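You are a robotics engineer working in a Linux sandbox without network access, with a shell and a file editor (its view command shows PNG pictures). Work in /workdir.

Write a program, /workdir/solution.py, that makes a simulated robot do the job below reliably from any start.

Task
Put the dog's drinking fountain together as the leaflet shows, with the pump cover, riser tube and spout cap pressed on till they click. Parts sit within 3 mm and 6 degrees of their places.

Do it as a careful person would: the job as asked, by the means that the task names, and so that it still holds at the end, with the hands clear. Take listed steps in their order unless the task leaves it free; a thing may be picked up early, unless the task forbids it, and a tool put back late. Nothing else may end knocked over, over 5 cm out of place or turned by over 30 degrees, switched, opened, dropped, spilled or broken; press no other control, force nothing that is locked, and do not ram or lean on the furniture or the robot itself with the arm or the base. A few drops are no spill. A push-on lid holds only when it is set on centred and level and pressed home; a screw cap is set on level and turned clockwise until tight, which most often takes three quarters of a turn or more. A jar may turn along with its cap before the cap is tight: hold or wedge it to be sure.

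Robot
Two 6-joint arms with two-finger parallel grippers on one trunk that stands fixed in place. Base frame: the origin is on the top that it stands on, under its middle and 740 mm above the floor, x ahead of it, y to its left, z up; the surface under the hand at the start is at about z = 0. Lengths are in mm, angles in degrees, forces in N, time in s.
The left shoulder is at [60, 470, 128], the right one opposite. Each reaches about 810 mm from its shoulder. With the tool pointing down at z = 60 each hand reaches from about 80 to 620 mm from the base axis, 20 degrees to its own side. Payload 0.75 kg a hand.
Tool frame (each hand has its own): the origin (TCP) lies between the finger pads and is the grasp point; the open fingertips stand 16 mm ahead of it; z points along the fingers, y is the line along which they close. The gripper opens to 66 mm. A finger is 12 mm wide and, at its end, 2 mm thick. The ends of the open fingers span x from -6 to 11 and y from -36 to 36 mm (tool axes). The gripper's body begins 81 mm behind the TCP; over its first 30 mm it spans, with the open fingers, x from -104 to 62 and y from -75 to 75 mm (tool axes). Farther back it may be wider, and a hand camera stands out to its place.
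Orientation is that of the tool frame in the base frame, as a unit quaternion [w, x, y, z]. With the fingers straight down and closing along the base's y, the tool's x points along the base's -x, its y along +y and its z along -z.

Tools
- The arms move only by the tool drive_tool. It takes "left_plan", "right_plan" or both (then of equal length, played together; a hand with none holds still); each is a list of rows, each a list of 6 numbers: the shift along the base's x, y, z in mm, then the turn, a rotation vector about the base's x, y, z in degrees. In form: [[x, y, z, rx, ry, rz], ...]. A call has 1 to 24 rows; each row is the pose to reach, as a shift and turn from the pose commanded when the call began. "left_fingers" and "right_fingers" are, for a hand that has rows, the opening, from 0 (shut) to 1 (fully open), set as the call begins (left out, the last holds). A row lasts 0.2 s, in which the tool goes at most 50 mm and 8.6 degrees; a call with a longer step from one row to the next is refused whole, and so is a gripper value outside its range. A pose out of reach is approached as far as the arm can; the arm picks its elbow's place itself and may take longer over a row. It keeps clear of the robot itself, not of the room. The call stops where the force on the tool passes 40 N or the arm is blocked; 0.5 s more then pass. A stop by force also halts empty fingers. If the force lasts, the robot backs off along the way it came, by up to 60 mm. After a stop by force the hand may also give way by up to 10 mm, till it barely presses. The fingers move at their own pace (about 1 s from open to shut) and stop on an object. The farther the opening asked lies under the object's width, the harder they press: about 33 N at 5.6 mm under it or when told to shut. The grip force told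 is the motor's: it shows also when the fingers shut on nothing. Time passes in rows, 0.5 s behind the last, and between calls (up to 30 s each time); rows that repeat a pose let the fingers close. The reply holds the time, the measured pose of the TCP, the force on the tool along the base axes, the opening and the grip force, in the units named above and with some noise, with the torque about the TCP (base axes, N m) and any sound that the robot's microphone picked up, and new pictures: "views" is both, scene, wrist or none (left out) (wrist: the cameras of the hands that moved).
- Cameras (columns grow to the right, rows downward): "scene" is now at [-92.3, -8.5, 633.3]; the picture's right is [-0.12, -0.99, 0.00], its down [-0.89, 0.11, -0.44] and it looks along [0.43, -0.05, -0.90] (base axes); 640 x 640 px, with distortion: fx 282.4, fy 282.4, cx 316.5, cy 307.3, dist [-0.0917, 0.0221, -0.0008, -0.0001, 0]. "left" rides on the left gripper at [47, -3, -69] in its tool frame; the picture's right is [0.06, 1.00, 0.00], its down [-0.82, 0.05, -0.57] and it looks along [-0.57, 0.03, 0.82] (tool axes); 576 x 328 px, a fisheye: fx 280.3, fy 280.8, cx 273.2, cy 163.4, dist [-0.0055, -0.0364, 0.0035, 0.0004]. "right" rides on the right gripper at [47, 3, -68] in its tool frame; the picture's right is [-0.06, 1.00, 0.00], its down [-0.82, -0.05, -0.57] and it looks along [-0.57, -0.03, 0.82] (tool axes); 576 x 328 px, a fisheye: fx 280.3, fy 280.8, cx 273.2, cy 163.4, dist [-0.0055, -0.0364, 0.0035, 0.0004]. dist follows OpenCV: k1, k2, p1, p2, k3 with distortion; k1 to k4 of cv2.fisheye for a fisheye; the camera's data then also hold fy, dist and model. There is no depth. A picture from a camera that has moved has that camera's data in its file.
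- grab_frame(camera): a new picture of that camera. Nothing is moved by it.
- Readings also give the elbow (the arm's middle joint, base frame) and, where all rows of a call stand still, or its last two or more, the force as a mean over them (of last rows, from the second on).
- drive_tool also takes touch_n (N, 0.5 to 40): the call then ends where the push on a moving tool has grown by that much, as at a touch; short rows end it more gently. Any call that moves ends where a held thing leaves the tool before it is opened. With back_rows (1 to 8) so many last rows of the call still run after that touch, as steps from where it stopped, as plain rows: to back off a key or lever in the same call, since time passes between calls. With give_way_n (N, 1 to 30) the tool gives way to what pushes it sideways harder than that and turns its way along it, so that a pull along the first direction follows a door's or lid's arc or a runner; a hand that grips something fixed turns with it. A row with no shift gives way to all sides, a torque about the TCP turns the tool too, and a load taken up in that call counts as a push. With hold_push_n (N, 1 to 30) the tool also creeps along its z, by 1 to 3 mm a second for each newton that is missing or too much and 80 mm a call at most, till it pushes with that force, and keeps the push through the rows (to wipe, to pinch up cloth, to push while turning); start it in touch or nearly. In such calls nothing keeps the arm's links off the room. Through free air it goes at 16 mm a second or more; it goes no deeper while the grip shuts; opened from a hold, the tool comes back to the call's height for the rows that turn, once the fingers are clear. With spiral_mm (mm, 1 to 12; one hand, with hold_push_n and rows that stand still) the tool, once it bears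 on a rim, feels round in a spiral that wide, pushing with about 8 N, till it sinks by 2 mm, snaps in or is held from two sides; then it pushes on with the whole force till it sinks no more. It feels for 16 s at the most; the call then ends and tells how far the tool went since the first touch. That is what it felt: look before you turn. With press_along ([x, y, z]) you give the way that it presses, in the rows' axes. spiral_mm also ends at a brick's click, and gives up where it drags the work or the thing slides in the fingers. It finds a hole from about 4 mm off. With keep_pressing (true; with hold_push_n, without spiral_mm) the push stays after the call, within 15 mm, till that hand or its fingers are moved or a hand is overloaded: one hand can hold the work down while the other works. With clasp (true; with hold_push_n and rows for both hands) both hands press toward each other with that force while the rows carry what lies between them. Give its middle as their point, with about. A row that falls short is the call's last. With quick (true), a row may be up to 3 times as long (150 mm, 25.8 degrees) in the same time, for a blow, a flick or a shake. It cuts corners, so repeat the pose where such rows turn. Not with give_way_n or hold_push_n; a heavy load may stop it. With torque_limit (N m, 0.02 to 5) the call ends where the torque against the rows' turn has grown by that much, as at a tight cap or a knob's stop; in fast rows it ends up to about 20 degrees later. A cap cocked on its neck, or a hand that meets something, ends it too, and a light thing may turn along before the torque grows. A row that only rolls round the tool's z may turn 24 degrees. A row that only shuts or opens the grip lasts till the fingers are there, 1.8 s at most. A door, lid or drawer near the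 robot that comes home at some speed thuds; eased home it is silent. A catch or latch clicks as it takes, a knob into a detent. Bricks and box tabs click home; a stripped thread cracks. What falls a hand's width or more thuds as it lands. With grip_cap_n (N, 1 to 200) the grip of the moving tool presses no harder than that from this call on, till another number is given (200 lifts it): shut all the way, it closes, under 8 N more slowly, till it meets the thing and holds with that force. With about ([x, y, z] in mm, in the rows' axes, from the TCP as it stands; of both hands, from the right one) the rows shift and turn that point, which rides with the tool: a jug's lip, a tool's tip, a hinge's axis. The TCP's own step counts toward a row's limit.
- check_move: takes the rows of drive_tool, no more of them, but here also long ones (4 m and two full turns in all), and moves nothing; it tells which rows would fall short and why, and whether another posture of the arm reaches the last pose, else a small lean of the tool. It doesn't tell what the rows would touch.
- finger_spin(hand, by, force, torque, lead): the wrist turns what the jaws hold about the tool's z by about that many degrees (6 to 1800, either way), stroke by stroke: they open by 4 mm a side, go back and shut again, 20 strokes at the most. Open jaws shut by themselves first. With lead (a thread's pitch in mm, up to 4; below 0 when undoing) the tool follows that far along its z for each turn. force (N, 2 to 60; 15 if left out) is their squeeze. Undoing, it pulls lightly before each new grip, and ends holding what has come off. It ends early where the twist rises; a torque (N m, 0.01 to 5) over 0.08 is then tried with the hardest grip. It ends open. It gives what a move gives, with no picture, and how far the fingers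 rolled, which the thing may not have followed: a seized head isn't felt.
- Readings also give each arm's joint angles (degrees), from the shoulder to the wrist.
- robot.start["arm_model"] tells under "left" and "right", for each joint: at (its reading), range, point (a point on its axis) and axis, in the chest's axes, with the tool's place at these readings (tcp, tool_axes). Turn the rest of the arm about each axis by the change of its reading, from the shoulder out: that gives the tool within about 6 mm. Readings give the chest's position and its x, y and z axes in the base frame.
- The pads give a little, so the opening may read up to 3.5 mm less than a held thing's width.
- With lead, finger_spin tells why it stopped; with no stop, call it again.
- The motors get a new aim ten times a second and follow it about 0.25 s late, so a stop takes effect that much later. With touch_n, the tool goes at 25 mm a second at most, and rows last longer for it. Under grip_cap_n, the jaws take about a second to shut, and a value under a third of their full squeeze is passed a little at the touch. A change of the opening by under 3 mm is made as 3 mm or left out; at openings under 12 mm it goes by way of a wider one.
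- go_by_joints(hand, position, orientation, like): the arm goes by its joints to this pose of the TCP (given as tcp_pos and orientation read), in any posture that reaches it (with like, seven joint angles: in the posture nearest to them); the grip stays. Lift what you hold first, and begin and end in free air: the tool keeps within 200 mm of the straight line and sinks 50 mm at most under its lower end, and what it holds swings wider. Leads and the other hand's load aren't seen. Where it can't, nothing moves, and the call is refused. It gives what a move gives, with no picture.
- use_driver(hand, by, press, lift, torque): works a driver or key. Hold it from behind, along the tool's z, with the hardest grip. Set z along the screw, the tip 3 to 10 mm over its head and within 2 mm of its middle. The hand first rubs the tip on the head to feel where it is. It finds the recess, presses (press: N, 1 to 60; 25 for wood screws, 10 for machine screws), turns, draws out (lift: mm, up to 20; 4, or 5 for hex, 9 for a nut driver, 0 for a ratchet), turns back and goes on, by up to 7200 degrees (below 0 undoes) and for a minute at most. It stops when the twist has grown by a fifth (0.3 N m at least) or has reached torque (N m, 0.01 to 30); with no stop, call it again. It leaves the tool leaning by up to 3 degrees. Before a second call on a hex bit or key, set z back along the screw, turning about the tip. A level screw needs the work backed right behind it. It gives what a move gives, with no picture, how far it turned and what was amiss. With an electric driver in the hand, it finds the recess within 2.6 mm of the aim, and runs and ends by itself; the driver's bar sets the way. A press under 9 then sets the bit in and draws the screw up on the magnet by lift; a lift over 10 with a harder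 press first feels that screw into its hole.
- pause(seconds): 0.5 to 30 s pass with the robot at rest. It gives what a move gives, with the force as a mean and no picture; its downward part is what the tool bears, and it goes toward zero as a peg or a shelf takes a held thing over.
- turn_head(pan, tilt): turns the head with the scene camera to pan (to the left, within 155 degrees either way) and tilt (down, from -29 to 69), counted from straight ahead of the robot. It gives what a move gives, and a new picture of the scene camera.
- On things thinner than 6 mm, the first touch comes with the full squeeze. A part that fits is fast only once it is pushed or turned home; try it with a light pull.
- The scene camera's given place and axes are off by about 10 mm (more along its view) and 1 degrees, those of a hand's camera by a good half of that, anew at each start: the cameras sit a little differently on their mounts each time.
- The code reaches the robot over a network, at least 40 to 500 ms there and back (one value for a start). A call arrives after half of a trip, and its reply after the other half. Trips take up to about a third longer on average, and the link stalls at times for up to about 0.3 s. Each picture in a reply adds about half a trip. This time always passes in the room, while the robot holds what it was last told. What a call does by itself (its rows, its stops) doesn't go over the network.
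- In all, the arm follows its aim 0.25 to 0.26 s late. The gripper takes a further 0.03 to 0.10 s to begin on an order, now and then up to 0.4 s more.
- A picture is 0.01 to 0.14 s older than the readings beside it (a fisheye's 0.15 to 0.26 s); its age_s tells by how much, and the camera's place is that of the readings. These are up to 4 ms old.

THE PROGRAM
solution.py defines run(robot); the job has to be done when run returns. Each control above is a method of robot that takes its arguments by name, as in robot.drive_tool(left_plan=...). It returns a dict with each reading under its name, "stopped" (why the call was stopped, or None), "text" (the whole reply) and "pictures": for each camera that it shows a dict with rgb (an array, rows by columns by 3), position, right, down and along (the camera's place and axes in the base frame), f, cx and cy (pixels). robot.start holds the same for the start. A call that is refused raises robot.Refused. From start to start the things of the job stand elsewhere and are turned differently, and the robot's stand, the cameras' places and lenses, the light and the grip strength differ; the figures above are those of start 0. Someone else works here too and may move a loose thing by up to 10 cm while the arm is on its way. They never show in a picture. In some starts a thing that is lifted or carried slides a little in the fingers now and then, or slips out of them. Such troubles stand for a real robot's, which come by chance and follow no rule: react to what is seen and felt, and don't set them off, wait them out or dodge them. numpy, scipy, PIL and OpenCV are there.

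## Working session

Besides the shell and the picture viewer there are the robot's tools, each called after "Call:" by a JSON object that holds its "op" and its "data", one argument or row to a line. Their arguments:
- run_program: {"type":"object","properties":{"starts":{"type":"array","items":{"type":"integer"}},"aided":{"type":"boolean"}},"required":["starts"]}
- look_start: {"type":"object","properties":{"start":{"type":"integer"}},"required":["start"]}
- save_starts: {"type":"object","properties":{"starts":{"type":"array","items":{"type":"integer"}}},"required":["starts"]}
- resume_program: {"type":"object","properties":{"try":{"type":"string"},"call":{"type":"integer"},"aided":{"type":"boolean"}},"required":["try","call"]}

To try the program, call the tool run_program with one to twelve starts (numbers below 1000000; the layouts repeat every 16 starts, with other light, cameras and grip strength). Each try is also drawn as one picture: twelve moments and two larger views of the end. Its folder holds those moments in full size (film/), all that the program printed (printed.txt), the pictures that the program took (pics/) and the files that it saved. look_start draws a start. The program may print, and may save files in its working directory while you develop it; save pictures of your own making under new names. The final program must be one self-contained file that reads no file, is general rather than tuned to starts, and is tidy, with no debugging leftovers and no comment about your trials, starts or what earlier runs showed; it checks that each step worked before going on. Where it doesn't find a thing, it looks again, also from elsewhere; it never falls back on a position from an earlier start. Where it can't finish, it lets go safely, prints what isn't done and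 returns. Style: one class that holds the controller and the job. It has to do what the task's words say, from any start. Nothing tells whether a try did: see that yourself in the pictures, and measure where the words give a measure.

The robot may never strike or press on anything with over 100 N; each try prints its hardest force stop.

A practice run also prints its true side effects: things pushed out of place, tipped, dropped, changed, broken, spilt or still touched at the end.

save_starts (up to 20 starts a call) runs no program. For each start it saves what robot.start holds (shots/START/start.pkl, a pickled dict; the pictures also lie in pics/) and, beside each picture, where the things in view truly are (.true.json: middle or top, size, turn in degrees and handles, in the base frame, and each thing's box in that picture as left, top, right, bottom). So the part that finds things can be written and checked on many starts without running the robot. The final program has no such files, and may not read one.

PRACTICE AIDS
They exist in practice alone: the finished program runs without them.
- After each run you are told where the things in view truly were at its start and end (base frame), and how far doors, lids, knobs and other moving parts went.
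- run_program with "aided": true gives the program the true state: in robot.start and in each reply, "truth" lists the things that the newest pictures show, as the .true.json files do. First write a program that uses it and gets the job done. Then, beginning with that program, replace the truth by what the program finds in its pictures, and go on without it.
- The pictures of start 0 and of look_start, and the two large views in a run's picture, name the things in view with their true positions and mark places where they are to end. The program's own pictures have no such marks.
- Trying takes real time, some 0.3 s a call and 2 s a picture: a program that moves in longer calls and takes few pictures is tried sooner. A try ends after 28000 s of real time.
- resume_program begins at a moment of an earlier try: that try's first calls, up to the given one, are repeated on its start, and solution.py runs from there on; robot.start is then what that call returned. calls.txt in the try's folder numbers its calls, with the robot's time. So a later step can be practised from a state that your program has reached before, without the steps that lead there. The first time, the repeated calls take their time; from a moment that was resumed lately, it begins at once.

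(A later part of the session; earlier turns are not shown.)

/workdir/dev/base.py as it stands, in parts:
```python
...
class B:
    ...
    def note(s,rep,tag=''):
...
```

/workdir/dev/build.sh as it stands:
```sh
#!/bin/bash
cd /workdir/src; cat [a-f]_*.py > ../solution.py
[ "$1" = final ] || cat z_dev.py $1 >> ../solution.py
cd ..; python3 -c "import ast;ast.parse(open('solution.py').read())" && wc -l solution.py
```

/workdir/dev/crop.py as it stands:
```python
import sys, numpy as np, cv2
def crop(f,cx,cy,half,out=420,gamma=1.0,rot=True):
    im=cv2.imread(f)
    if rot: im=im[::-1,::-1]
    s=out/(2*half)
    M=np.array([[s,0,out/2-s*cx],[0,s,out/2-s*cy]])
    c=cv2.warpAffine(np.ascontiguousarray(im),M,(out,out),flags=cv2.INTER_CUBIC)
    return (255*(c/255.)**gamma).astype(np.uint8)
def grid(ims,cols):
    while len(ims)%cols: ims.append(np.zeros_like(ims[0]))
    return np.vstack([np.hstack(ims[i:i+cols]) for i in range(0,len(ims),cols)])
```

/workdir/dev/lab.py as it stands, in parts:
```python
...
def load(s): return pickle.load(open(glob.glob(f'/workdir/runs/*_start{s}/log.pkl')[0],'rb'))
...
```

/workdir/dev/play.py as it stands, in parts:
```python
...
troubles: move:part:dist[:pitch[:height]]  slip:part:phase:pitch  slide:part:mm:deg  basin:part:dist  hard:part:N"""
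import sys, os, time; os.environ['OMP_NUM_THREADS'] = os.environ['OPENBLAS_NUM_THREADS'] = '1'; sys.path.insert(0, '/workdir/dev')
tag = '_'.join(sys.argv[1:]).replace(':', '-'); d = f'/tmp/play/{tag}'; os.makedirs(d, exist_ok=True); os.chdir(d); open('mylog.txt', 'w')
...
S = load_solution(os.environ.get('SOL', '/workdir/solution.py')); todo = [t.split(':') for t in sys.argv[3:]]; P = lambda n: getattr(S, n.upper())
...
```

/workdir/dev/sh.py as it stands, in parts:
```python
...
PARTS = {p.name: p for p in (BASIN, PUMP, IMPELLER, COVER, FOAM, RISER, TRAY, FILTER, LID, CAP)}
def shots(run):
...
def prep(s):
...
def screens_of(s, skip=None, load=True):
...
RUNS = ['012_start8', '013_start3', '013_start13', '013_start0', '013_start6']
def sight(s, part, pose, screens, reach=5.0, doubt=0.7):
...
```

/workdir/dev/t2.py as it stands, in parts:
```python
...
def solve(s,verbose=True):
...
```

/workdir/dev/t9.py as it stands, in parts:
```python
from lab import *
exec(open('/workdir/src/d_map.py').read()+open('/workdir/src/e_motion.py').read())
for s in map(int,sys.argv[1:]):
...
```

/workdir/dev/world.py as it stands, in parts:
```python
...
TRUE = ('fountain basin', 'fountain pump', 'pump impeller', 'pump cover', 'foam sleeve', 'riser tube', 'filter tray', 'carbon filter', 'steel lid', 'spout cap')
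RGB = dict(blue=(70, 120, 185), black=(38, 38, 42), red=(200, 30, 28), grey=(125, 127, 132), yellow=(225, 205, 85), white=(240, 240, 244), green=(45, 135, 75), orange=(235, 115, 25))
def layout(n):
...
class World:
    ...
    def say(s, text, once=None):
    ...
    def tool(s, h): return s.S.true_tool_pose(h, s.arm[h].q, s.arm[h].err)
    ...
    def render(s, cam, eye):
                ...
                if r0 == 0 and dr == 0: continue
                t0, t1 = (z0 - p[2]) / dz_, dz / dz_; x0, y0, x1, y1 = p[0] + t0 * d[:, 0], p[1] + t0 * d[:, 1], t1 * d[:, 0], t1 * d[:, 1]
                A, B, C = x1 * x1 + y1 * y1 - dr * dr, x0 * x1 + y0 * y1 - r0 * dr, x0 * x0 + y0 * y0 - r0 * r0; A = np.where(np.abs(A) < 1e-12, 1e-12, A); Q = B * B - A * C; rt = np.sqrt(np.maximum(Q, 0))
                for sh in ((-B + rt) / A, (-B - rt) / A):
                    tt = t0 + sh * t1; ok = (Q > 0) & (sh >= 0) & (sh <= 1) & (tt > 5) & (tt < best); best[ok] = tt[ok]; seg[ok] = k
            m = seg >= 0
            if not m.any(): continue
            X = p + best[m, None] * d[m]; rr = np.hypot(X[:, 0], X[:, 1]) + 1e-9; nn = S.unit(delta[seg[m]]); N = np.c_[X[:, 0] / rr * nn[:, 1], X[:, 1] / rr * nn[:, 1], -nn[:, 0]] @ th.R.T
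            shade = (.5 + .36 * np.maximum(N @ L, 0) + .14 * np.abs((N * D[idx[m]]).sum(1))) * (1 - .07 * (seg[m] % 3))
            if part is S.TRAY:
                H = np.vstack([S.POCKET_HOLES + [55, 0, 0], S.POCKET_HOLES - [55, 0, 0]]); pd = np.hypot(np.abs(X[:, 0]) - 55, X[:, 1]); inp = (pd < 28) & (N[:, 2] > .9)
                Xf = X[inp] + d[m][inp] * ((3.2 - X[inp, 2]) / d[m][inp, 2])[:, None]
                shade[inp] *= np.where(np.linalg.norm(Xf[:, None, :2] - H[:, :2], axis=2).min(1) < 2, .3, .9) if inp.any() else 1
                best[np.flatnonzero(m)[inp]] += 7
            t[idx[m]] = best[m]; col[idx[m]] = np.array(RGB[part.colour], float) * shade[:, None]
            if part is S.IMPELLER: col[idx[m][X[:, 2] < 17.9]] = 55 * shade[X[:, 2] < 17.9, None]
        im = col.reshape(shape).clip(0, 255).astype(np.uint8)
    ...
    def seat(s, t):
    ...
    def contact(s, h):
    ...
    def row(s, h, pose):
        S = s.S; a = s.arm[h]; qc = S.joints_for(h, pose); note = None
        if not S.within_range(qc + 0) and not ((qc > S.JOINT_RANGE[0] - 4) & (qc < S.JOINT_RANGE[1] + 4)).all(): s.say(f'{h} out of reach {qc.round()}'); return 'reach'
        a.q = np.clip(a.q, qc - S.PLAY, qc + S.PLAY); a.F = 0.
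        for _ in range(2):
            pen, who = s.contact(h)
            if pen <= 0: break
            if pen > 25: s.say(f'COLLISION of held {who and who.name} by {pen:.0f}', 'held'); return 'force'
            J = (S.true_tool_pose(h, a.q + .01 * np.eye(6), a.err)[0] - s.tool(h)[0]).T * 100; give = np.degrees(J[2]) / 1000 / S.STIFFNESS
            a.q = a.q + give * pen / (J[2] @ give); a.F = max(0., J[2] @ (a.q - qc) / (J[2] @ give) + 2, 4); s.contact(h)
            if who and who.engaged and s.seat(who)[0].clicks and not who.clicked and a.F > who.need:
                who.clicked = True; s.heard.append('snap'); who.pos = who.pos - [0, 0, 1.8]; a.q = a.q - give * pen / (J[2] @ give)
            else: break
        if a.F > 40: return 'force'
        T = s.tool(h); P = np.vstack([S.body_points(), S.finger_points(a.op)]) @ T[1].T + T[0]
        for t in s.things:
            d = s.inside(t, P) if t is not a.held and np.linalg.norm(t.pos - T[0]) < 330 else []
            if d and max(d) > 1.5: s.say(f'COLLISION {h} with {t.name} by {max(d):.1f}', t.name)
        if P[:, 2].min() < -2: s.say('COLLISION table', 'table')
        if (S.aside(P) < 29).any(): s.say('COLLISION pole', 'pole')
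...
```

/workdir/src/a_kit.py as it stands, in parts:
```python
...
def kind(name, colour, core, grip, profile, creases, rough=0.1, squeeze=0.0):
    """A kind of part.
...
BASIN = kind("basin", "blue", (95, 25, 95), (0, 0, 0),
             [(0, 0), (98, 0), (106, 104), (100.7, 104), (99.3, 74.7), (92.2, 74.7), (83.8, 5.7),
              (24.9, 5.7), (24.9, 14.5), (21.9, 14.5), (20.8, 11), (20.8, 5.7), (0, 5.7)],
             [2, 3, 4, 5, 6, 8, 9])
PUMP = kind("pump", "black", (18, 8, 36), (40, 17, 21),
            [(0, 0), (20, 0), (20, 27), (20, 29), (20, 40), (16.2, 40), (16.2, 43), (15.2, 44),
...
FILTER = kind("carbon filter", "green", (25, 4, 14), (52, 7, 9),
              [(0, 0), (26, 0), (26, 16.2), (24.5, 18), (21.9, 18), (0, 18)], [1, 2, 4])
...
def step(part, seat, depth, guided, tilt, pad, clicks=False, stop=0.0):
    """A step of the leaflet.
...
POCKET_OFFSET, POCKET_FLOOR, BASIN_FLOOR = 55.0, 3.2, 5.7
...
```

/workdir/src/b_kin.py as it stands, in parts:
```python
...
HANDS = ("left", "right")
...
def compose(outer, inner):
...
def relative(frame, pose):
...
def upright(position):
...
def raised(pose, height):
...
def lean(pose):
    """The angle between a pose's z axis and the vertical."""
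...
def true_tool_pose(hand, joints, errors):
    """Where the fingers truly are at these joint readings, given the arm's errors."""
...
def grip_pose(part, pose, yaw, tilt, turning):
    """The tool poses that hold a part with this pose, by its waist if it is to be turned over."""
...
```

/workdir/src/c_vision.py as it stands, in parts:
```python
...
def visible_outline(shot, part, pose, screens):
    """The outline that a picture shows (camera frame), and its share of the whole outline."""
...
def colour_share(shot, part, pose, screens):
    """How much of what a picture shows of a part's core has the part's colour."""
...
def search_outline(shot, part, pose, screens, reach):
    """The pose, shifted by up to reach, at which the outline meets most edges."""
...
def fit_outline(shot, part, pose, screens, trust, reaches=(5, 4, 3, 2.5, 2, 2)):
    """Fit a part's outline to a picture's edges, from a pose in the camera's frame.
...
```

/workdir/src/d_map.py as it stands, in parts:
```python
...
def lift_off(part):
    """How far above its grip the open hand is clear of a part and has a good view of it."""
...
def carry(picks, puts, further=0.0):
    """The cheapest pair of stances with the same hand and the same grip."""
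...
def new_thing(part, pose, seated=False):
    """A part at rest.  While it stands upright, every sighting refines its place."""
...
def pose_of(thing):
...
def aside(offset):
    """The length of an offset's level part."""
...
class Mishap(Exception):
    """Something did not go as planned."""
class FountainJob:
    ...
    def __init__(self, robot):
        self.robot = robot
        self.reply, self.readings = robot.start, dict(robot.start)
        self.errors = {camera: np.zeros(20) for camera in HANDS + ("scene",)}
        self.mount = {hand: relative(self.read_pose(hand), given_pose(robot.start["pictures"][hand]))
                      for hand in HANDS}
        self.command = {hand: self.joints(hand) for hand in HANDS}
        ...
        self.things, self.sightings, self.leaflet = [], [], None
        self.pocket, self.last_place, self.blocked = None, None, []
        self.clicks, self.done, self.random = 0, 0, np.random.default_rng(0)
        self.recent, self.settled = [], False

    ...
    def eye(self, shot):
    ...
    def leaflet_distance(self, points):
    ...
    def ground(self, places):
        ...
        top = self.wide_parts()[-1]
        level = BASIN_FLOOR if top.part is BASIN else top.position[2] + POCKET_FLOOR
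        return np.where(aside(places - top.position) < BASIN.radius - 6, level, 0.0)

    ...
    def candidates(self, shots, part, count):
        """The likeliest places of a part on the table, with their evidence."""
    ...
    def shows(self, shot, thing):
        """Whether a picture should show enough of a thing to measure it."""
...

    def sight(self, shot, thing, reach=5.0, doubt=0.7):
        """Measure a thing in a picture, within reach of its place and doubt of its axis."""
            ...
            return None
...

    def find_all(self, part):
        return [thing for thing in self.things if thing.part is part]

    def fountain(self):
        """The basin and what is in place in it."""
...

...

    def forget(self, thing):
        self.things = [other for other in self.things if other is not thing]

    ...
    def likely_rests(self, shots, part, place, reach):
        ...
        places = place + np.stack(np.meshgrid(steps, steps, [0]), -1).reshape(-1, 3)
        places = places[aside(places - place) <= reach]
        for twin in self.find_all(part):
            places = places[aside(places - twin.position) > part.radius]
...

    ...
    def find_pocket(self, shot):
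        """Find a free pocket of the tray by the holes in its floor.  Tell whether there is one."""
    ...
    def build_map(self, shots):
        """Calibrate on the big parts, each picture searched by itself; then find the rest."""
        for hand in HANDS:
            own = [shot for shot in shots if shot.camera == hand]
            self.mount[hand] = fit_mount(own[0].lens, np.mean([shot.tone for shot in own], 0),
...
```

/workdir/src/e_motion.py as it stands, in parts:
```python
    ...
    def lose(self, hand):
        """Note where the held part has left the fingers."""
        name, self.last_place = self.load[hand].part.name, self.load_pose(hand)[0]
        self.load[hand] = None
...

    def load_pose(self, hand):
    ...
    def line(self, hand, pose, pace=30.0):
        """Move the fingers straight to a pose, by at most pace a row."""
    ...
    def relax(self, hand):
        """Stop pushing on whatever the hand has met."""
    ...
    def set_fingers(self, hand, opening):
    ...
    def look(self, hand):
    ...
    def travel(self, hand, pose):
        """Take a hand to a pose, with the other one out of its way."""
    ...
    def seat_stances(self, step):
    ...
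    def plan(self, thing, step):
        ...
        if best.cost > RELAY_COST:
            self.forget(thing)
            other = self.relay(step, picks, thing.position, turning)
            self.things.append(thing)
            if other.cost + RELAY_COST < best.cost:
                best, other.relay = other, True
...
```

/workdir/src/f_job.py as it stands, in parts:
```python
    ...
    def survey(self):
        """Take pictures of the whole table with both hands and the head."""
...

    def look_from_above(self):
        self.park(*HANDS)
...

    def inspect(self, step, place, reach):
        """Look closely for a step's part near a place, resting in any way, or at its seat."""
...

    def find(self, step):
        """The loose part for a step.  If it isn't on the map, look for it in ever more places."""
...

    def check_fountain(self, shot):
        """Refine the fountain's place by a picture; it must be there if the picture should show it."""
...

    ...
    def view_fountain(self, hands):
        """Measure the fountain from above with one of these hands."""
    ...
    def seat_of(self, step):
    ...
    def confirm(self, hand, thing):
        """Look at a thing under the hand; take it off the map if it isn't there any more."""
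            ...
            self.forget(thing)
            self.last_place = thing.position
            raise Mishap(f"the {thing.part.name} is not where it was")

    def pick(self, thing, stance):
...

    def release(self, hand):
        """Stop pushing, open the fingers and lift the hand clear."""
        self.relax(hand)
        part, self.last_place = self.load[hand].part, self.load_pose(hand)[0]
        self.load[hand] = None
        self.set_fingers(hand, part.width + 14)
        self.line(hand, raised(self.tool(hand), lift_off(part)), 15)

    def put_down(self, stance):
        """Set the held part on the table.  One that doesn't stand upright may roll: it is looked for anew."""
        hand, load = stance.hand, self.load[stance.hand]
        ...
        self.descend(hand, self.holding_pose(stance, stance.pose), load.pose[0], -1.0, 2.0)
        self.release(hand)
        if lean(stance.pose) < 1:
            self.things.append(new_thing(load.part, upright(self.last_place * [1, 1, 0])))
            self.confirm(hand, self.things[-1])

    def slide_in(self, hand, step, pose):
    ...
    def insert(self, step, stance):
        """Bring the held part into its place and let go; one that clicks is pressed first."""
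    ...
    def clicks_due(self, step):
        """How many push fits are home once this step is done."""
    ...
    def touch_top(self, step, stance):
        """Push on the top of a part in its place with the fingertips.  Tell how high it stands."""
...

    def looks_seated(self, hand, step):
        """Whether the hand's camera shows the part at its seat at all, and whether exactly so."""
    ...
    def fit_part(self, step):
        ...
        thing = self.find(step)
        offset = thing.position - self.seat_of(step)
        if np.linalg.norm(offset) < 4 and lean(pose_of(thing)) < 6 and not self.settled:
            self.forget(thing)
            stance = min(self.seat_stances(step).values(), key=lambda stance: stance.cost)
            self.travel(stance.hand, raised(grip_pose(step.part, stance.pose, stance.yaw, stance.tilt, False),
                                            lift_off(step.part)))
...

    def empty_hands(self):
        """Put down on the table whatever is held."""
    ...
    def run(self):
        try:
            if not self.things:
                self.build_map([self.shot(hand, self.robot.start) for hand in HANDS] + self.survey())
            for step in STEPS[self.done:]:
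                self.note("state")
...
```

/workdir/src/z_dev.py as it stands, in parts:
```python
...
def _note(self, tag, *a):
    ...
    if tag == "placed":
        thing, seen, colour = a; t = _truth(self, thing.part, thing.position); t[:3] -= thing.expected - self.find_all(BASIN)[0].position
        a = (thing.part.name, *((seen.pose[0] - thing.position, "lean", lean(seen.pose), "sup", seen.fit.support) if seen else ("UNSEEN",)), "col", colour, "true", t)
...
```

```bash
cd /workdir && sed -i 's/shade = (.5 + .36 \* np.maximum(N @ L, 0) + .14/shade = (.62 + .26 * np.maximum(N @ L, 0) + .12/; s/white=(240, 240, 244)/white=(252, 252, 255)/; s/(1 - .07 \* (seg\[m\] % 3))/(1 - .08 * ((seg[m] + 2) % 3))/' dev/world.py && cat > dev/t13.py <<'E'
"""Support and colour share of every mapped thing in the real shots."""
from sh import *
from collections import defaultdict
R=defaultdict(list)
for run in RUNS[:3]:
    for s in shots(run):
        if not s.things or s.camera=='scene': continue
        prep(s)
        for t in s.things:
            part=PARTS[t[0]]
            if part.wide: continue
            sc=screens_of(s,t); pose=relative(s.eye,(t[1],t[3]))
            pts,_,share=visible_outline(s,part,pose,sc)
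            if share<.3 or np.linalg.norm(pose[0])>260: continue
            f=sight(s,part,(t[1],t[3]),sc)
            if f: R[part.name,t[2]].append((f.support,f.colour,f.length,np.linalg.norm(pose[0]),run[-2:],s.n))
for k,v in sorted(R.items()):
    a=np.array([x[:4] for x in v]); print(k,len(v),'sup',np.percentile(a[:,0],[0,10,50]),'col',np.percentile(a[:,1],[0,10,50]),'len',np.percentile(a[:,2],[0,50]), [(x[4],x[5],round(float(x[0]),2),round(float(x[1]),2)) for x in v if (x[0]<.5 or x[1]<.2) and not k[1]][:6])
E
(cd dev; python3 t13.py) & python3 dev/play.py 3 0; wait; cut -c1-200 /tmp/play/3_0/mylog.txt | tail -n +32 | head -70
```

```text
('carbon filter', False) 31 sup [0.68 0.77 0.89] col [0.27 0.31 0.42] len [ 63. 190.] []
('carbon filter', True) 10 sup [0.43 0.74 0.88] col [0.33 0.48 0.5 ] len [ 94. 236.] []
('foam sleeve', False) 9 sup [0.8  0.8  0.86] col [0.67 0.7  0.75] len [ 97. 392.] []
('foam sleeve', True) 10 sup [0.8  0.83 0.88] col [0.64 0.66 0.81] len [123.  177.5] []
('impeller', False) 20 sup [0.56 0.59 0.67] col [0.88 0.9  0.92] len [41.  96.5] []
('impeller', True) 4 sup [0.52 0.52 0.58] col [0.88 0.89 0.94] len [48. 80.] []
('pump', False) 6 sup [0.67 0.68 0.82] col [0.75 0.78 0.81] len [454.  493.5] []
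('pump', True) 17 sup [0.37 0.51 0.72] col [0.   0.11 0.68] len [ 73. 267.] []
('pump cover', False) 17 sup [0.73 0.77 0.87] col [0.81 0.83 0.9 ] len [ 89. 176.] []
('pump cover', True) 15 sup [0.68 0.79 0.83] col [0.67 0.74 0.96] len [143. 195.] []
('riser tube', False) 7 sup [0.81 0.84 0.87] col [0.62 0.7  0.81] len [ 58. 185.] []
('riser tube', True) 17 sup [0.66 0.71 0.79] col [0.12 0.44 0.77] len [ 85. 112.] []
('spout cap', False) 28 sup [0.67 0.72 0.8 ] col [0.04 0.87 0.98] len [ 48. 247.] [('13', 373, 0.67, 0.04)]
('spout cap', True) 3 sup [0.78 0.79 0.8 ] col [0.79 0.83 1.  ] len [242. 255.] []
3_0: calls 1636 wall 110 unfitted ['filter tray', 'carbon filter', 'carbon filter', 'steel lid', 'riser tube', 'spout cap'] unused []
  [355] COLLISION of held riser tube by 30 | [449] COLLISION of held riser tube by 30 | [450] COLLISION of held riser tube by 30 | [543] COLLISION of held riser tube by 30 | [638] COLLISION of held riser tube by 31 | [734] COLLISION of held riser tube by 31 | [833] COLLISION of held riser tube by 31 | [834] COLLISION of held riser tube by 31 | [929] COLLISION of held riser tube by 31 | [930] COLLISION of held riser tube by 31 | [1023] COLLISION of held riser tube by 30 | [1119] COLLISION of held riser tube by 30 | [1213] COLLISION of held riser tube by 30 | [1309] COLLISION of held riser tube by 31 | [1408] COLLISION of held riser tube by 31 | [1410] COLLISION of held riser tube by 31 | [1502] COLLISION of held riser tube by 30 | [1597] COLLISION of held riser tube by 30
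  k. | Trouble with the riser tube: the riser tube does not click. | Trouble with the riser tube: the riser tube does not click. | Trouble with the riser tube: the riser tube does not click. | Trouble with the riser tube: the riser tube does not click. | Trouble with the riser tube: the riser tube does not click. | Trouble with the riser tube: the riser tube does not click. | Trouble with the riser tube: the riser tube does not click. | Trouble with the riser tube: the riser tube does not click. | Trouble with the riser tube: the riser tube does not click. | Giving up: the riser tube could not be fitted. | Not fitted: riser tube, filter tray, carbon filter, carbon filter, steel lid, spout cap.
[229] press 12.0 [-0.7 -0.6  0.1] [-0.1  0.1  0. ] [0, 0, np.float64(17.6)]
[230]   !! drive_tool {'heard': 'snap'}
[230] press 16.0 [-0.6 -0.1 -1.7] [-0.4  0.2  0.1] [0, 0, np.float64(18.5)]
[231] rests [-0.1  0.6  0.1] true [ 0.1  0.7 -0.1  0.2] Fz 0.0
[235] placed pump cover [-0.2 -0.1  0.2] lean 0.3 sup 0.71 col 1.0 true [ 0.1 -0.   0.   0. ]
[235] state 235 foam sleeve
[235] plan foam sleeve left tilts 0.0 0.0 yaws 30 280 cost 1.42 relay [152.  48.   0.] lean 0
[252] grip [-0.1  0.1  0.6] 55.5
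[272] plan foam sleeve right tilts 0.0 0.0 yaws 80 55 cost 0.36 
[290] grip [-0.  -0.2  0.8] 55.5
[305] aimed [-0.  -0.  51.8] true [ 0.1  0.1 51.7  0.3] Fz 1.7 true-est [ 0.1  0.1 -0.1]
[310] down [-0.1 -0.1 34.3] true [ 0.   0.  34.3  0.3] Fz 3.2
[310] rests [-0.1 -0.1 34.3] true [ 0.   0.  34.3  0.3] Fz 3.2
[314] placed foam sleeve [0.2 0.2 0.3] lean 0.04 sup 0.89 col 1.0 true [0.3 0.2 0.  0. ]
[314] state 314 riser tube
[314] plan riser tube right tilts 0.0 0.0 yaws 65 55 cost 0.07 
[332] grip [-0.2 -0.1  0.4] 16.7
[343] aimed [-0.1  0.1 16.4] true [ 0.2  0.2 16.2  0.3] Fz 3.3 true-est [ 0.2  0.1 -0.2]
[350] down [0.1 0.6 1.9] true [0.1 0.4 1.7 0.7] Fz 7.7
[351] press 8.0 [ 0.2  0.4 -0. ] [ 0. -0.  0.] [0, 0, np.float64(10.5)]
[352] press 12.0 [-1.1 -0.9 -0. ] [-0.2  0.1  0. ] [0, 0, np.float64(15.5)]
[353] press 16.0 [-0.1  0.9  0. ] [-0.1  0.1  0. ] [0, 0, np.float64(21.5)]
[354] press 20.0 [-0.4 -1.2  0. ] [-0.3  0.2  0. ] [0, 0, np.float64(24.2)]
[354]    WORLD COLLISION of held riser tube by 30
[355]   !! drive_tool {'stopped': 'force'}
[355] press 24.0 [ -4.5  -7.5 -30.4] [-3.4  2.2  0. ] [0, 0, 3.2]
[356]   !! drive_tool {'stopped': 'force'}
[356] rests [ -4.4  -6.8 -28.5] true [ -3.   -5.  -29.2   3.5] Fz 1.3
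[357]   !! drive_tool {'stopped': 'force'}
[360] placed riser tube [-0.1  0.5  1.9] lean 0.08 sup 0.99 col 1.0 true [-0.   0.7  1.8  0. ]
[369] tips [ 0.2 -0.2  0.6] 1.6
[370] press 8.0 [ 0.  -0.  -1.9] [-0.2  0.1  0. ] [0, 0, 1.4]
[371] press 12.0 [-0.5 -0.3 -3. ] [-0.4  0.3  0. ] [0, 0, np.float64(12.6)]
[372] press 16.0 [-0.7  0.3 -3.1] [-0.5  0.4  0.1] [0, 0, np.float64(17.8)]
[373] press 20.0 [ -1.2  -2.6 -23.2] [-2.5  1.7 -0. ] [0, 0, 1.8]
[385] tips [ 0.2 -0.   0.6] 1.2
[386] press 8.0 [ 0.   0.1 -1.8] [-0.2  0.1  0. ] [0, 0, 4.0]
[387] press 12.0 [-0.7 -0.5 -3.1] [-0.4  0.3  0. ] [0, 0, np.float64(14.8)]
[388] press 16.0 [-0.6  0.6 -3.1] [-0.5  0.4  0.1] [0, 0, np.float64(18.7)]
[389] press 20.0 [ -1.   -2.9 -23.2] [-2.5  1.7 -0. ] [0, 0, 3.9]
[392] MISHAP the riser tube does not click
[397] trace scene 0.53 [-0.2 -0.1  0. ]
[410] inspect [346.9 -36.7   5.7] riser tube mid [346.5 -35.7 102. ] lean 0.0 head 0.0 true [346.8 -36.   66.8   0. ] [((21.6), 0, 0), ((21.5), 0, 0), ((11.3), 0, 0)]
[410] plan riser tube right tilts 0.0 0.0 yaws 55 55 cost 0.0 
[430] grip [ 0.1 -0.7  1.1] 16.7
[439] aimed [-0.  -0.  17.7] true [ 0.1 -0.1 18.6  0.4] Fz 0.6 true-est [ 0.  -0.2  0.9]
[444] down [0.2 0.1 0.8] true [ 0.1 -0.1  1.7  0.3] Fz 4.7
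[445] press 8.0 [0.1 0.4 0.1] [ 0. -0.  0.] [0, 0, np.float64(10.2)]
[446] press 12.0 [-1.  -0.6  0.1] [-0.1  0.1  0. ] [0, 0, np.float64(14.5)]
[447] press 16.0 [-0.2  0.5  0. ] [-0.2  0.2  0. ] [0, 0, np.float64(19.5)]
[448] press 20.0 [-0.1 -0.7 -0. ] [-0.3  0.2  0. ] [0, 0, np.float64(25.7)]
[448]    WORLD COLLISION of held riser tube by 30
[449]   !! drive_tool {'stopped': 'force'}
[449] press 24.0 [ -4.6  -7.5 -30.4] [-3.3  2.2  0. ] [0, 0, 0.9]
[449]    WORLD COLLISION of held riser tube by 30
[450]   !! drive_tool {'stopped': 'force'}
[450] rests [ -4.4  -7.4 -29.6] true [ -3.   -5.5 -29.2   3.9] Fz 3.1
[451]   !! drive_tool {'stopped': 'force'}
[454] placed riser tube [-0.1 -0.1  2. ] lean 0.11 sup 0.99 col 1.0 true [ 0.  -0.1  1.8  0. ]
[463] tips [ 0.3 -0.2  0.6] 3.2
[464] press 8.0 [ 0.   0.1 -2. ] [-0.2  0.1  0. ] [0, 0, 3.0]
[465] press 12.0 [-0.6 -0.5 -3.4] [-0.4  0.3  0. ] [0, 0, np.float64(13.9)]
[466] press 16.0 [-0.6  0.5 -3. ] [-0.5  0.3  0.1] [0, 0, np.float64(16.4)]
[467] press 20.0 [ -1.3  -2.7 -23.2] [-2.5  1.7  0. ] [0, 0, 0.8]
[479] tips [0.2 0.1 0.6] 0.4
[480] press 8.0 [ 0.   0.1 -1.8] [-0.2  0.1  0. ] [0, 0, 3.3]
[481] press 12.0 [-0.7 -0.5 -3.1] [-0.4  0.3  0. ] [0, 0, np.float64(13.0)]
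[482] press 16.0 [-0.7  0.6 -3. ] [-0.4  0.4  0.1] [0, 0, np.float64(17.7)]
[483] press 20.0 [ -1.   -2.8 -23.2] [-2.5  1.7  0. ] [0, 0, 3.4]
[486] MISHAP the riser tube does not click
```

```bash
cd /workdir && python3 - <<'E'
s=open('dev/world.py').read()
a=s.index("        a.q = np.clip(a.q, qc - S.PLAY"); b=s.index("        if a.F > 40: return 'force'")
s=s[:a]+'''        before = s.tool(h)[0]; J = (S.true_tool_pose(h, a.q + .01 * np.eye(6), a.err)[0] - before).T * 100; C = (np.degrees(J) / 1000 / S.STIFFNESS).T
        free = np.clip(a.q, qc - S.PLAY, qc + S.PLAY); fp = lambda q: S.true_tool_pose(h, q, a.err)[0]; who = None
        if a.F > 3:
            f = np.linalg.solve(J @ C, before - fp(free)); f += np.linalg.solve(J @ C, before - fp(free + C @ f))
        if a.F > 3 and f[2] > 3 and np.hypot(*f[:2]) < .7 * f[2] and s.contact(h)[0] > -.3: a.q = free + C @ f; a.F = f[2] + 2; who = s.contact(h)[1]
        else:
            old, a.F = a.q, 0.; count = int(min(np.linalg.norm(fp(free) - before), 30) / 4) + 1 if s.contact(h)[0] > -30 else 1
            for share in np.arange(1, count + 1) / count:
                q = old + share * (free - old); a.q = q + C[:, 2] * a.F; pen, hit = s.contact(h)
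                if pen > 20: s.say(f'COLLISION of held {hit and hit.name} by {pen:.0f}', 'held'); a.q = old; s.contact(h); return 'force'
                a.F = max(0., a.F + pen / (J[2] @ C[:, 2])); a.q = q + C[:, 2] * a.F; who = hit if a.F else None
            s.contact(h); a.F += 4 * (a.F > 0)
        if who and who.engaged and s.seat(who)[0].clicks and not who.clicked and a.F > who.need:
            who.clicked = True; s.heard.append('snap'); who.pos = who.pos - [0, 0, 1.8]; a.q = a.q - np.linalg.pinv(J) @ [0, 0, 1.8]; s.contact(h)
'''+s[b:]
open('dev/world.py','w').write(s)
def sub(f,a,b):
    s=open(f).read(); assert s.count(a)==1,(f,a); open(f,'w').write(s.replace(a,b))
sub('src/d_map.py','''        places = places[aside(places - place) <= reach]
''','''        places = places[(aside(places - place) <= reach) & (self.leaflet_distance(places) > part.radius)]
''')
E
dev/build.sh; (python3 dev/play.py 3 0 & python3 dev/play.py 0 0; wait); cut -c1-200 /tmp/play/3_0/mylog.txt | tail -n +38 | head -70
```

```text
1862 solution.py
0_0: calls 461 wall 47 unfitted ['carbon filter', 'carbon filter', 'steel lid', 'spout cap'] unused []
  
  was. | Trouble with the filter tray: the basin is not where it was. | Trouble with the filter tray: the basin is not where it was. | Trouble with the filter tray: the basin is not where it was. | Trouble with the filter tray: the basin is not where it was. | Trouble with the filter tray: the basin is not where it was. | Trouble with the filter tray: the basin is not where it was. | Trouble with the filter tray: the basin is not where it was. | Trouble with the filter tray: the basin is not where it was. | Trouble with the filter tray: the basin is not where it was. | Giving up: the filter tray could not be fitted. | Not fitted: filter tray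, carbon filter, carbon filter, steel lid, spout cap.
3_0: calls 527 wall 52 unfitted ['carbon filter', 'carbon filter', 'steel lid', 'spout cap'] unused []
  
  was. | Trouble with the filter tray: the basin is not where it was. | Trouble with the filter tray: the basin is not where it was. | Trouble with the filter tray: the basin is not where it was. | Trouble with the filter tray: the basin is not where it was. | Trouble with the filter tray: the basin is not where it was. | Trouble with the filter tray: the basin is not where it was. | Trouble with the filter tray: the basin is not where it was. | Trouble with the filter tray: the basin is not where it was. | Trouble with the filter tray: the basin is not where it was. | Giving up: the filter tray could not be fitted. | Not fitted: filter tray, carbon filter, carbon filter, steel lid, spout cap.
[240] placed pump cover [ 0.  -0.1  0.4] lean 0.29 sup 0.71 col 1.0 true [0.3 0.2 0.  0. ]
[240] state 240 foam sleeve
[240] plan foam sleeve left tilts 0.0 0.0 yaws 30 280 cost 1.42 relay [152.  48.   0.] lean 0
[257] grip [-0.1  0.1  0.7] 55.5
[278] plan foam sleeve right tilts 0.0 0.0 yaws 80 55 cost 0.36 
[296] grip [-0.  -0.1  0.8] 55.5
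[311] aimed [ 0.1 -0.  51.8] true [ 0.1  0.1 51.8  0.3] Fz 3.3 true-est [ 0.1  0.1 -0.1]
[316] down [-0.  -0.1 34.3] true [ 0.1  0.  34.3  0.3] Fz 1.7
[316] rests [-0.  -0.1 34.3] true [ 0.1  0.  34.3  0.3] Fz 1.7
[320] placed foam sleeve [-1.   0.5  0.2] lean 0.26 sup 0.86 col 1.0 true [-1.   0.6  0.   0. ]
[320] state 320 riser tube
[320] plan riser tube right tilts 0.0 0.0 yaws 65 55 cost 0.07 
[338] grip [-0.1 -0.1  0.5] 16.7
[349] aimed [-0.1  0.  16.4] true [ 0.2  0.2 16.2  0.3] Fz 1.7 true-est [ 0.3  0.1 -0.2]
[355] down [0.1 0.6 1.9] true [0.2 0.5 1.7 0.6] Fz 8.4
[356] press 8.0 [0.1 0.3 0.1] [ 0. -0.  0.] [0, 0, np.float64(6.0)]
[357] press 12.0 [0.2 0.5 0.1] [ 0.1 -0.1  0. ] [0, 0, np.float64(9.5)]
[358] press 16.0 [0.5 0.7 0. ] [ 0.3 -0.3  0. ] [0, 0, np.float64(13.6)]
[359] press 20.0 [0.7 0.9 0. ] [ 0.5 -0.5  0.1] [0, 0, np.float64(15.9)]
[360] press 24.0 [1.  1.2 0.1] [ 0.9 -0.9  0.1] [0, 0, np.float64(21.9)]
[361] press 28.0 [ 1.4  1.7 -0.1] [ 1.4 -1.3  0.2] [0, 0, np.float64(25.5)]
[362]   !! drive_tool {'heard': 'snap'}
[362] press 32.0 [ 1.9  2.3 -1.9] [ 2.  -1.8  0.2] [0, 0, np.float64(25.6)]
[363] rests [2.  2.8 0.1] true [ 1.   1.5 -0.5  3.1] Fz 3.5
[367] placed riser tube [-0.4 -0.   0.1] lean 0.13 sup 0.99 col 1.0 true [-0.2  0.1  0.   0. ]
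[367] state 367 filter tray
[367] plan filter tray left tilts 20.0 20.0 yaws 345 300 cost 3.33 
[384] grip [0.6 0.  0.6] 30.7
[396] aimed [-0.   0.  66.5] true [ 0.2 -0.1 66.   0.1] Fz 2.3 true-est [ 0.2 -0.  -0.6]
[411] down [-0.2 -0.2  0.3] true [ 0.  -0.1 -1.3  0.8] Fz 7.1
[411] rests [-0.2 -0.2  0.3] true [ 0.  -0.1 -1.3  0.8] Fz 7.1
[415] observe basin UNSEEN
[415] MISHAP the basin is not where it was
[421] trace scene None [0. 0. 0.]
[425] observe basin UNSEEN
[425] trace right None [0. 0. 0.]
[425] observe basin UNSEEN
[425] MISHAP the basin is not where it was
[430] trace scene None [0. 0. 0.]
[433] observe basin UNSEEN
[433] trace right None [0. 0. 0.]
[433] observe basin UNSEEN
[433] MISHAP the basin is not where it was
[438] trace scene None [0. 0. 0.]
[441] observe basin UNSEEN
[441] trace right None [0. 0. 0.]
[441] observe basin UNSEEN
[441] MISHAP the basin is not where it was
[446] trace scene None [0. 0. 0.]
[449] observe basin UNSEEN
[449] trace right None [0. 0. 0.]
[449] observe basin UNSEEN
[449] MISHAP the basin is not where it was
[454] trace scene None [0. 0. 0.]
[457] observe basin UNSEEN
[457] trace right None [0. 0. 0.]
[457] observe basin UNSEEN
[457] MISHAP the basin is not where it was
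[462] trace scene None [0. 0. 0.]
[465] observe basin UNSEEN
[465] trace right None [0. 0. 0.]
[465] observe basin UNSEEN
[465] MISHAP the basin is not where it was
[470] trace scene None [0. 0. 0.]
[473] observe basin UNSEEN
[473] trace right None [0. 0. 0.]
[473] observe basin UNSEEN
[473] MISHAP the basin is not where it was
[478] trace scene None [0. 0. 0.]
[481] observe basin UNSEEN
```

```bash
cd /workdir && cat > dev/ed.py <<'E'
def sub(f,a,b):
    f='/workdir/src/'+f; s=open(f).read(); assert s.count(a)==1,(f,s.count(a),a); open(f,'w').write(s.replace(a,b))
def between(f,a,b,new):
    f='/workdir/src/'+f; s=open(f).read(); i=s.index(a); j=s.index(b,i+1) if b else len(s); open(f,'w').write(s[:i]+new+s[j:])
E
python3 - <<'E'
import sys; sys.path.insert(0,'/workdir/dev')
from ed import *
sub('a_kit.py','''PUMP = kind(''','''# The basin as it shows when its inside is covered.
RIM = kind("basin", "blue", BASIN.core, (0, 0, 0),
           [(0, 0), (98, 0), (106, 104), (100.7, 104), (0, 104)], [2, 3])
PUMP = kind(''')
between('d_map.py','    def sight(','    def find_all','''    def sight(self, shot, thing, reach=5.0, doubt=0.7, least_colour=0.15):
        """Measure a thing in a picture, within reach of its place and doubt of its axis."""
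        if not self.shows(shot, thing):
            return None
        eye, screens = self.eye(shot), self.screens(shot, thing)
        spread = np.diag([reach ** 2] * 3 + [doubt ** 2] * 2)
        spread[:3, :3] -= np.outer(eye[1][2], eye[1][2]) * max(reach ** 2 - (3 * doubt) ** 2, 0)
        for part in (BASIN, RIM) if thing.part is BASIN else (thing.part,):
            pose = search_outline(shot, part, relative(eye, pose_of(thing)), screens, reach)
            fit = fit_outline(shot, part, pose, screens, np.linalg.inv(spread),
                              (8, 6, 5, 4, 3, 2.5, 2, 2) if doubt > 2 else (4, 3, 2.5, 2, 2))
            if fit and fit.support > 0.48 - 0.12 * part.rough and (part.wide or fit.colour >= least_colour):
                return SimpleNamespace(camera=shot.camera, state=shot.state, thing=thing, fit=fit,
                                       pose=compose(eye, fit.pose))
        return None

''')
between('d_map.py','    def fountain(self)','    def forget','''    def in_basin(self, places):
        return aside(places - self.find_all(BASIN)[0].position) < BASIN.radius - 6

    def fountain(self):
        """The basin and what is in it."""
        return [thing for thing in self.things if self.in_basin(thing.position)]

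    def wide_parts(self):
        """The parts that tell where the fountain is, from the bottom up."""
        return self.find_all(BASIN) + [thing for thing in self.things if thing.seated and thing.part.wide]

''')
sub('d_map.py','return np.where(aside(places - top.position) < BASIN.radius - 6, level, 0.0)','return np.where(self.in_basin(places), level, 0.0)')
sub('d_map.py','self.pocket, self.last_place, self.blocked = None, None, []','self.pocket, self.lost_at, self.blocked = np.array([POCKET_OFFSET, 0, 0]), None, []')
sub('d_map.py','self.recent, self.settled = [], False','self.recent, self.misplaced = [], False')
sub('d_map.py','''        """Calibrate on the big parts, each picture searched by itself; then find the rest."""
''','''        """Calibrate on the big parts, each picture searched by itself; then find the rest."""
        self.things, self.leaflet = [], None
''')
sub('e_motion.py','self.last_place','self.lost_at')
between('f_job.py','    def find(self','    def check_fountain','''    def search(self, step):
        """Look for a step's part in ever more places, beginning where it was lost."""
        basin, tried, self.recent = self.find_all(BASIN)[0].position, [], []
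        if self.lost_at is not None:
            yield self.inspect(step, self.lost_at, 50)
            if aside(self.lost_at - basin) < BASIN.radius + 40:
                yield self.inspect(step, basin, 84)
        for look_round in (self.look_from_above, self.survey):
            self.recent += look_round()
            for place, _ in self.candidates(self.recent, step.part, 3):
                if all(aside(place - other) > 20 for other in tried):
                    tried.append(place)
                    yield self.inspect(step, place, 50)
        yield self.inspect(step, basin, 84)

    def find(self, step):
        """The loose part for a step: the one that came on the map last, unless one is lost."""
        loose = [thing for thing in self.find_all(step.part) if not thing.seated]
        if loose and self.lost_at is None:
            return loose[-1]
        thing = next(filter(None, self.search(step)), None)
        if thing is None:
            raise Mishap(f"the {step.part.name} is nowhere to be seen")
        self.lost_at = None
        return thing

    def give_up_on(self, thing, trouble):
        """Take a thing off the map, to be looked for anew."""
        self.forget(thing)
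        self.lost_at = thing.position
        raise Mishap(f"the {thing.part.name} {trouble}")

''')
sub('f_job.py','''            self.forget(thing)
            self.last_place = thing.position
            raise Mishap(f"the {thing.part.name} is not where it was")
''','''            self.give_up_on(thing, "is not where it was")
''')
sub('f_job.py','''            self.last_place = thing.position
            raise Mishap(f"the fingers did not close on the {part.name}")
''','''            self.give_up_on(thing, "is not between the fingers")
''')
sub('e_motion.py','''            self.forget(thing)
            raise Mishap(f"no hand can take the {part.name} to its place")
''','''            self.give_up_on(thing, "cannot be reached")
''')
between('f_job.py','    def release(','    def put_down','''    def release(self, hand):
        """Stop pushing, open the fingers and lift the hand clear.  Tell where the part was let go."""
        self.relax(hand)
        part, place = self.load[hand].part, self.load_pose(hand)[0]
        self.load[hand] = None
        self.set_fingers(hand, part.width + 14)
        self.line(hand, raised(self.tool(hand), lift_off(part)), 15)
        return place

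''')
sub('f_job.py','''        self.release(hand)
        if lean(stance.pose) < 1:
            self.things.append(new_thing(load.part, upright(self.last_place * [1, 1, 0])))
            self.confirm(hand, self.things[-1])
''','''        place = self.release(hand)
        if lean(stance.pose) < 1:
            self.things.append(new_thing(load.part, upright(place * [1, 1, 0])))
            self.confirm(hand, self.things[-1])
        else:
            self.lost_at = place
''')
between('f_job.py','    def looks_seated','    def empty_hands','''    def looks_seated(self, hand, step, thing):
        """Whether the hand's camera shows a thing near its seat at all, and whether exactly in it."""
        shot = self.look(hand)
        self.check_fountain(shot)
        thing.position, thing.rotation = upright(self.seat_of(step))
        seen = self.sight(shot, thing, 5.0, 2.0, least_colour=0)
        colour = colour_share(shot, step.part, relative(self.eye(shot), pose_of(thing)),
                              self.screens(shot, thing))
        self.note("placed", thing, seen, colour)
        exact = seen and np.linalg.norm(seen.pose[0] - thing.position) < 2.8 and lean(seen.pose) < 3
        return bool(seen) or colour > 0.4, bool(exact)

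    def settle(self, step, stance, thing):
        """Push a thing that was let go at its seat home, if need be.  Tell whether it is home."""
        there, exact = self.looks_seated(stance.hand, step, thing)
        if not step.clicks:
            return exact or (self.touch_top(step, stance) < 3 and self.looks_seated(stance.hand, step, thing)[0])
        for _ in range(2):
            if there and self.clicks < self.clicks_due(step):
                self.touch_top(step, stance)
        return self.clicks >= self.clicks_due(step)

    # ---- the job

    def fit_part(self, step):
        """Bring a step's part on by one carry.  Tell whether it is in its place now."""
        thing = self.find(step)
        if step.part is FILTER and not self.in_basin(thing.position):
            shot = self.view_fountain(HANDS)
            if shot is None or not self.find_pocket(shot):
                raise Mishap("no free pocket is to be seen in the tray")
        offset = np.linalg.norm(thing.position - self.seat_of(step))
        if offset < 4 and lean(pose_of(thing)) < 6 and not self.misplaced:
            stance = self.plan(thing, step).put
            self.travel(stance.hand, raised(grip_pose(step.part, stance.pose, stance.yaw, stance.tilt, False),
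                                            lift_off(step.part)))
        else:
            plan = self.plan(thing, step)
            self.note("plan", step.part.name, plan)
            self.pick(thing, plan.pick)
            if plan.relay:
                self.put_down(plan.put)
                return False
            self.insert(step, stance := plan.put)
            self.things.append(thing := new_thing(step.part, upright(self.seat_of(step))))
        self.misplaced = not self.settle(step, stance, thing)
        if self.misplaced:
            self.give_up_on(thing, "does not click" if step.clicks else "does not sit in its place")
        thing.seated, thing.expected = True, thing.position
        return True

''')
sub('f_job.py','''            stance = self.plan(thing, step).put
''','''            stance = min(self.seat_stances(step).values(), key=lambda stance: stance.cost)
''')
sub('f_job.py','''            if not self.things:
                self.build_map([self.shot(hand, self.robot.start) for hand in HANDS] + self.survey())
''','''            if not self.things:
                self.map_table()
''')
sub('f_job.py','''    def look_from_above''','''    def map_table(self):
        shots = [self.shot(hand, self.robot.start) for hand in HANDS]
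        for _ in range(2):
            shots += self.survey()
            self.build_map(shots)
            if self.find_all(BASIN):
                return
        raise Mishap("the basin is nowhere to be seen")

    def look_from_above''')
sub('z_dev.py','thing.expected - self','thing.position - self')
E
grep -n last_place src/*.py; dev/build.sh; (python3 dev/play.py 3 0 & python3 dev/play.py 0 0; wait); cut -c1-200 /tmp/play/3_0/mylog.txt | tail -n +64 | head -70
```

```text
1881 solution.py
0_0: calls 520 wall 41 unfitted [] unused []
  
  The fountain is put together.
3_0: calls 624 wall 46 unfitted [] unused []
  
  The fountain is put together.
[369] plan filter tray left tilts 20.0 20.0 yaws 345 300 cost 3.33 
[386] grip [ 0.6 -0.   0.7] 30.7
[398] aimed [-0.  -0.1 66.4] true [ 0.2 -0.1 66.   0.1] Fz 1.0 true-est [ 0.3 -0.  -0.5]
[413] down [-0.2 -0.2  0.3] true [ 0.  -0.1 -1.3  0.8] Fz 4.9
[413] rests [-0.2 -0.2  0.3] true [ 0.  -0.1 -1.3  0.8] Fz 4.9
[417] placed filter tray [0.3 0.5 0.2] lean 0.01 sup 0.98 col 0.95 true [0.5 0.4 0.  0. ]
[417] state 417 carbon filter
[425] pocket 147.0 360.0 360.0 0.89
[425] plan carbon filter right tilts 0.0 0.0 yaws 310 145 cost 5.74 
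[440] grip [-0.1  0.1  0.7] 50.7
[453] aimed [-0.2  0.1 11.4] true [-0.1  0.3 11.5  0.1] Fz 1.7 true-est [0.2 0.2 0.1]
[456] down [-0.4  0.1  0.8] true [-0.2  0.2  0.8  0.4] Fz 1.4
[456] rests [-0.4  0.1  0.8] true [-0.2  0.2  0.8  0.4] Fz 1.4
[460] placed carbon filter [-0.5 -1.3 -0.4] lean 0.26 sup 0.96 col 1.0 true [-0.4 -1.2 -0.   0. ]
[460] state 460 carbon filter
[465] pocket 327.0 360.0 0.01 0.84
[465] plan carbon filter right tilts 0.0 0.0 yaws 75 330 cost 2.1 
[479] grip [-0.  -0.2  0.8] 50.7
[491] aimed [-0.1  0.  11.3] true [-0.1 -0.  11.1  0.3] Fz 0.4 true-est [-0.1  0.  -0.1]
[494] down [-0.1 -0.2  0.7] true [-0.2 -0.1  0.4  0.6] Fz 4.0
[494] rests [-0.1 -0.2  0.7] true [-0.2 -0.1  0.4  0.6] Fz 4.0
[498] placed carbon filter [ 1.4  0.4 -0.3] lean 0.24 sup 0.96 col 0.96 true [ 1.2  0.5 -0.   0. ]
[498] state 498 steel lid
[498] plan steel lid right tilts 0.0 0.0 yaws 5 355 cost 0.78 
[512] grip [ 0.5 -0.1  1.2] 39.7
[524] aimed [-0.3  0.1 41.5] true [-0.1  0.2 41.3  0.1] Fz 0.2 true-est [ 0.1  0.1 -0.3]
[534] down [-0.4  0.3  0.1] true [-0.2  0.3 -0.4  0.2] Fz 5.8
[534] rests [-0.4  0.3  0.1] true [-0.2  0.3 -0.4  0.2] Fz 5.8
[538] placed steel lid [0.1 0.4 0. ] lean 0.05 sup 0.7 col 1.0 true [0.2 0.4 0.  0. ]
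[538] state 538 spout cap
[538] plan spout cap left tilts 0.0 0.0 yaws 335 280 cost 0.19 relay [136.  64.   0.] lean 0
[555] grip [-0.2  0.1  0.6] 36.7
[575] plan spout cap right tilts 0.0 0.0 yaws 80 55 cost 0.0 
[593] grip [-0.1 -0.1  0.7] 36.7
[604] aimed [ 0.  -0.  15.7] true [ 0.1 -0.  15.8  0.2] Fz 2.3 true-est [0.1 0.  0.1]
[610] down [0.1 0.2 1.7] true [0.1 0.1 1.6 0.4] Fz 7.7
[611] press 8.0 [ 0.2  0.3 -0. ] [ 0. -0.  0.] [0, 0, np.float64(7.8)]
[612] press 12.0 [ 0.3  0.3 -0.1] [ 0.1 -0.1  0. ] [0, 0, np.float64(7.1)]
[613] press 16.0 [0.3 0.4 0. ] [ 0.3 -0.3  0. ] [0, 0, np.float64(12.3)]
[614] press 20.0 [ 0.4  0.4 -0. ] [ 0.4 -0.5  0.1] [0, 0, np.float64(15.0)]
[615] press 24.0 [ 0.5  0.6 -0.1] [ 0.5 -0.7  0.1] [0, 0, np.float64(21.6)]
[616] press 28.0 [ 0.5  0.6 -0. ] [ 0.8 -0.9  0.1] [0, 0, np.float64(23.8)]
[617]   !! drive_tool {'heard': 'snap'}
[617] press 32.0 [ 0.6  0.7 -1.9] [ 0.9 -1.   0.1] [0, 0, np.float64(25.9)]
[618] rests [ 0.8  0.8 -0.1] true [ 0.5  0.6 -0.5  1.7] Fz 6.3
[622] placed spout cap [ 0.2  0.7 -0.3] lean 0.24 sup 0.8 col 1.0 true [0.2 0.6 0.  0. ]
[624] cpu 45.99 time 897.5
```

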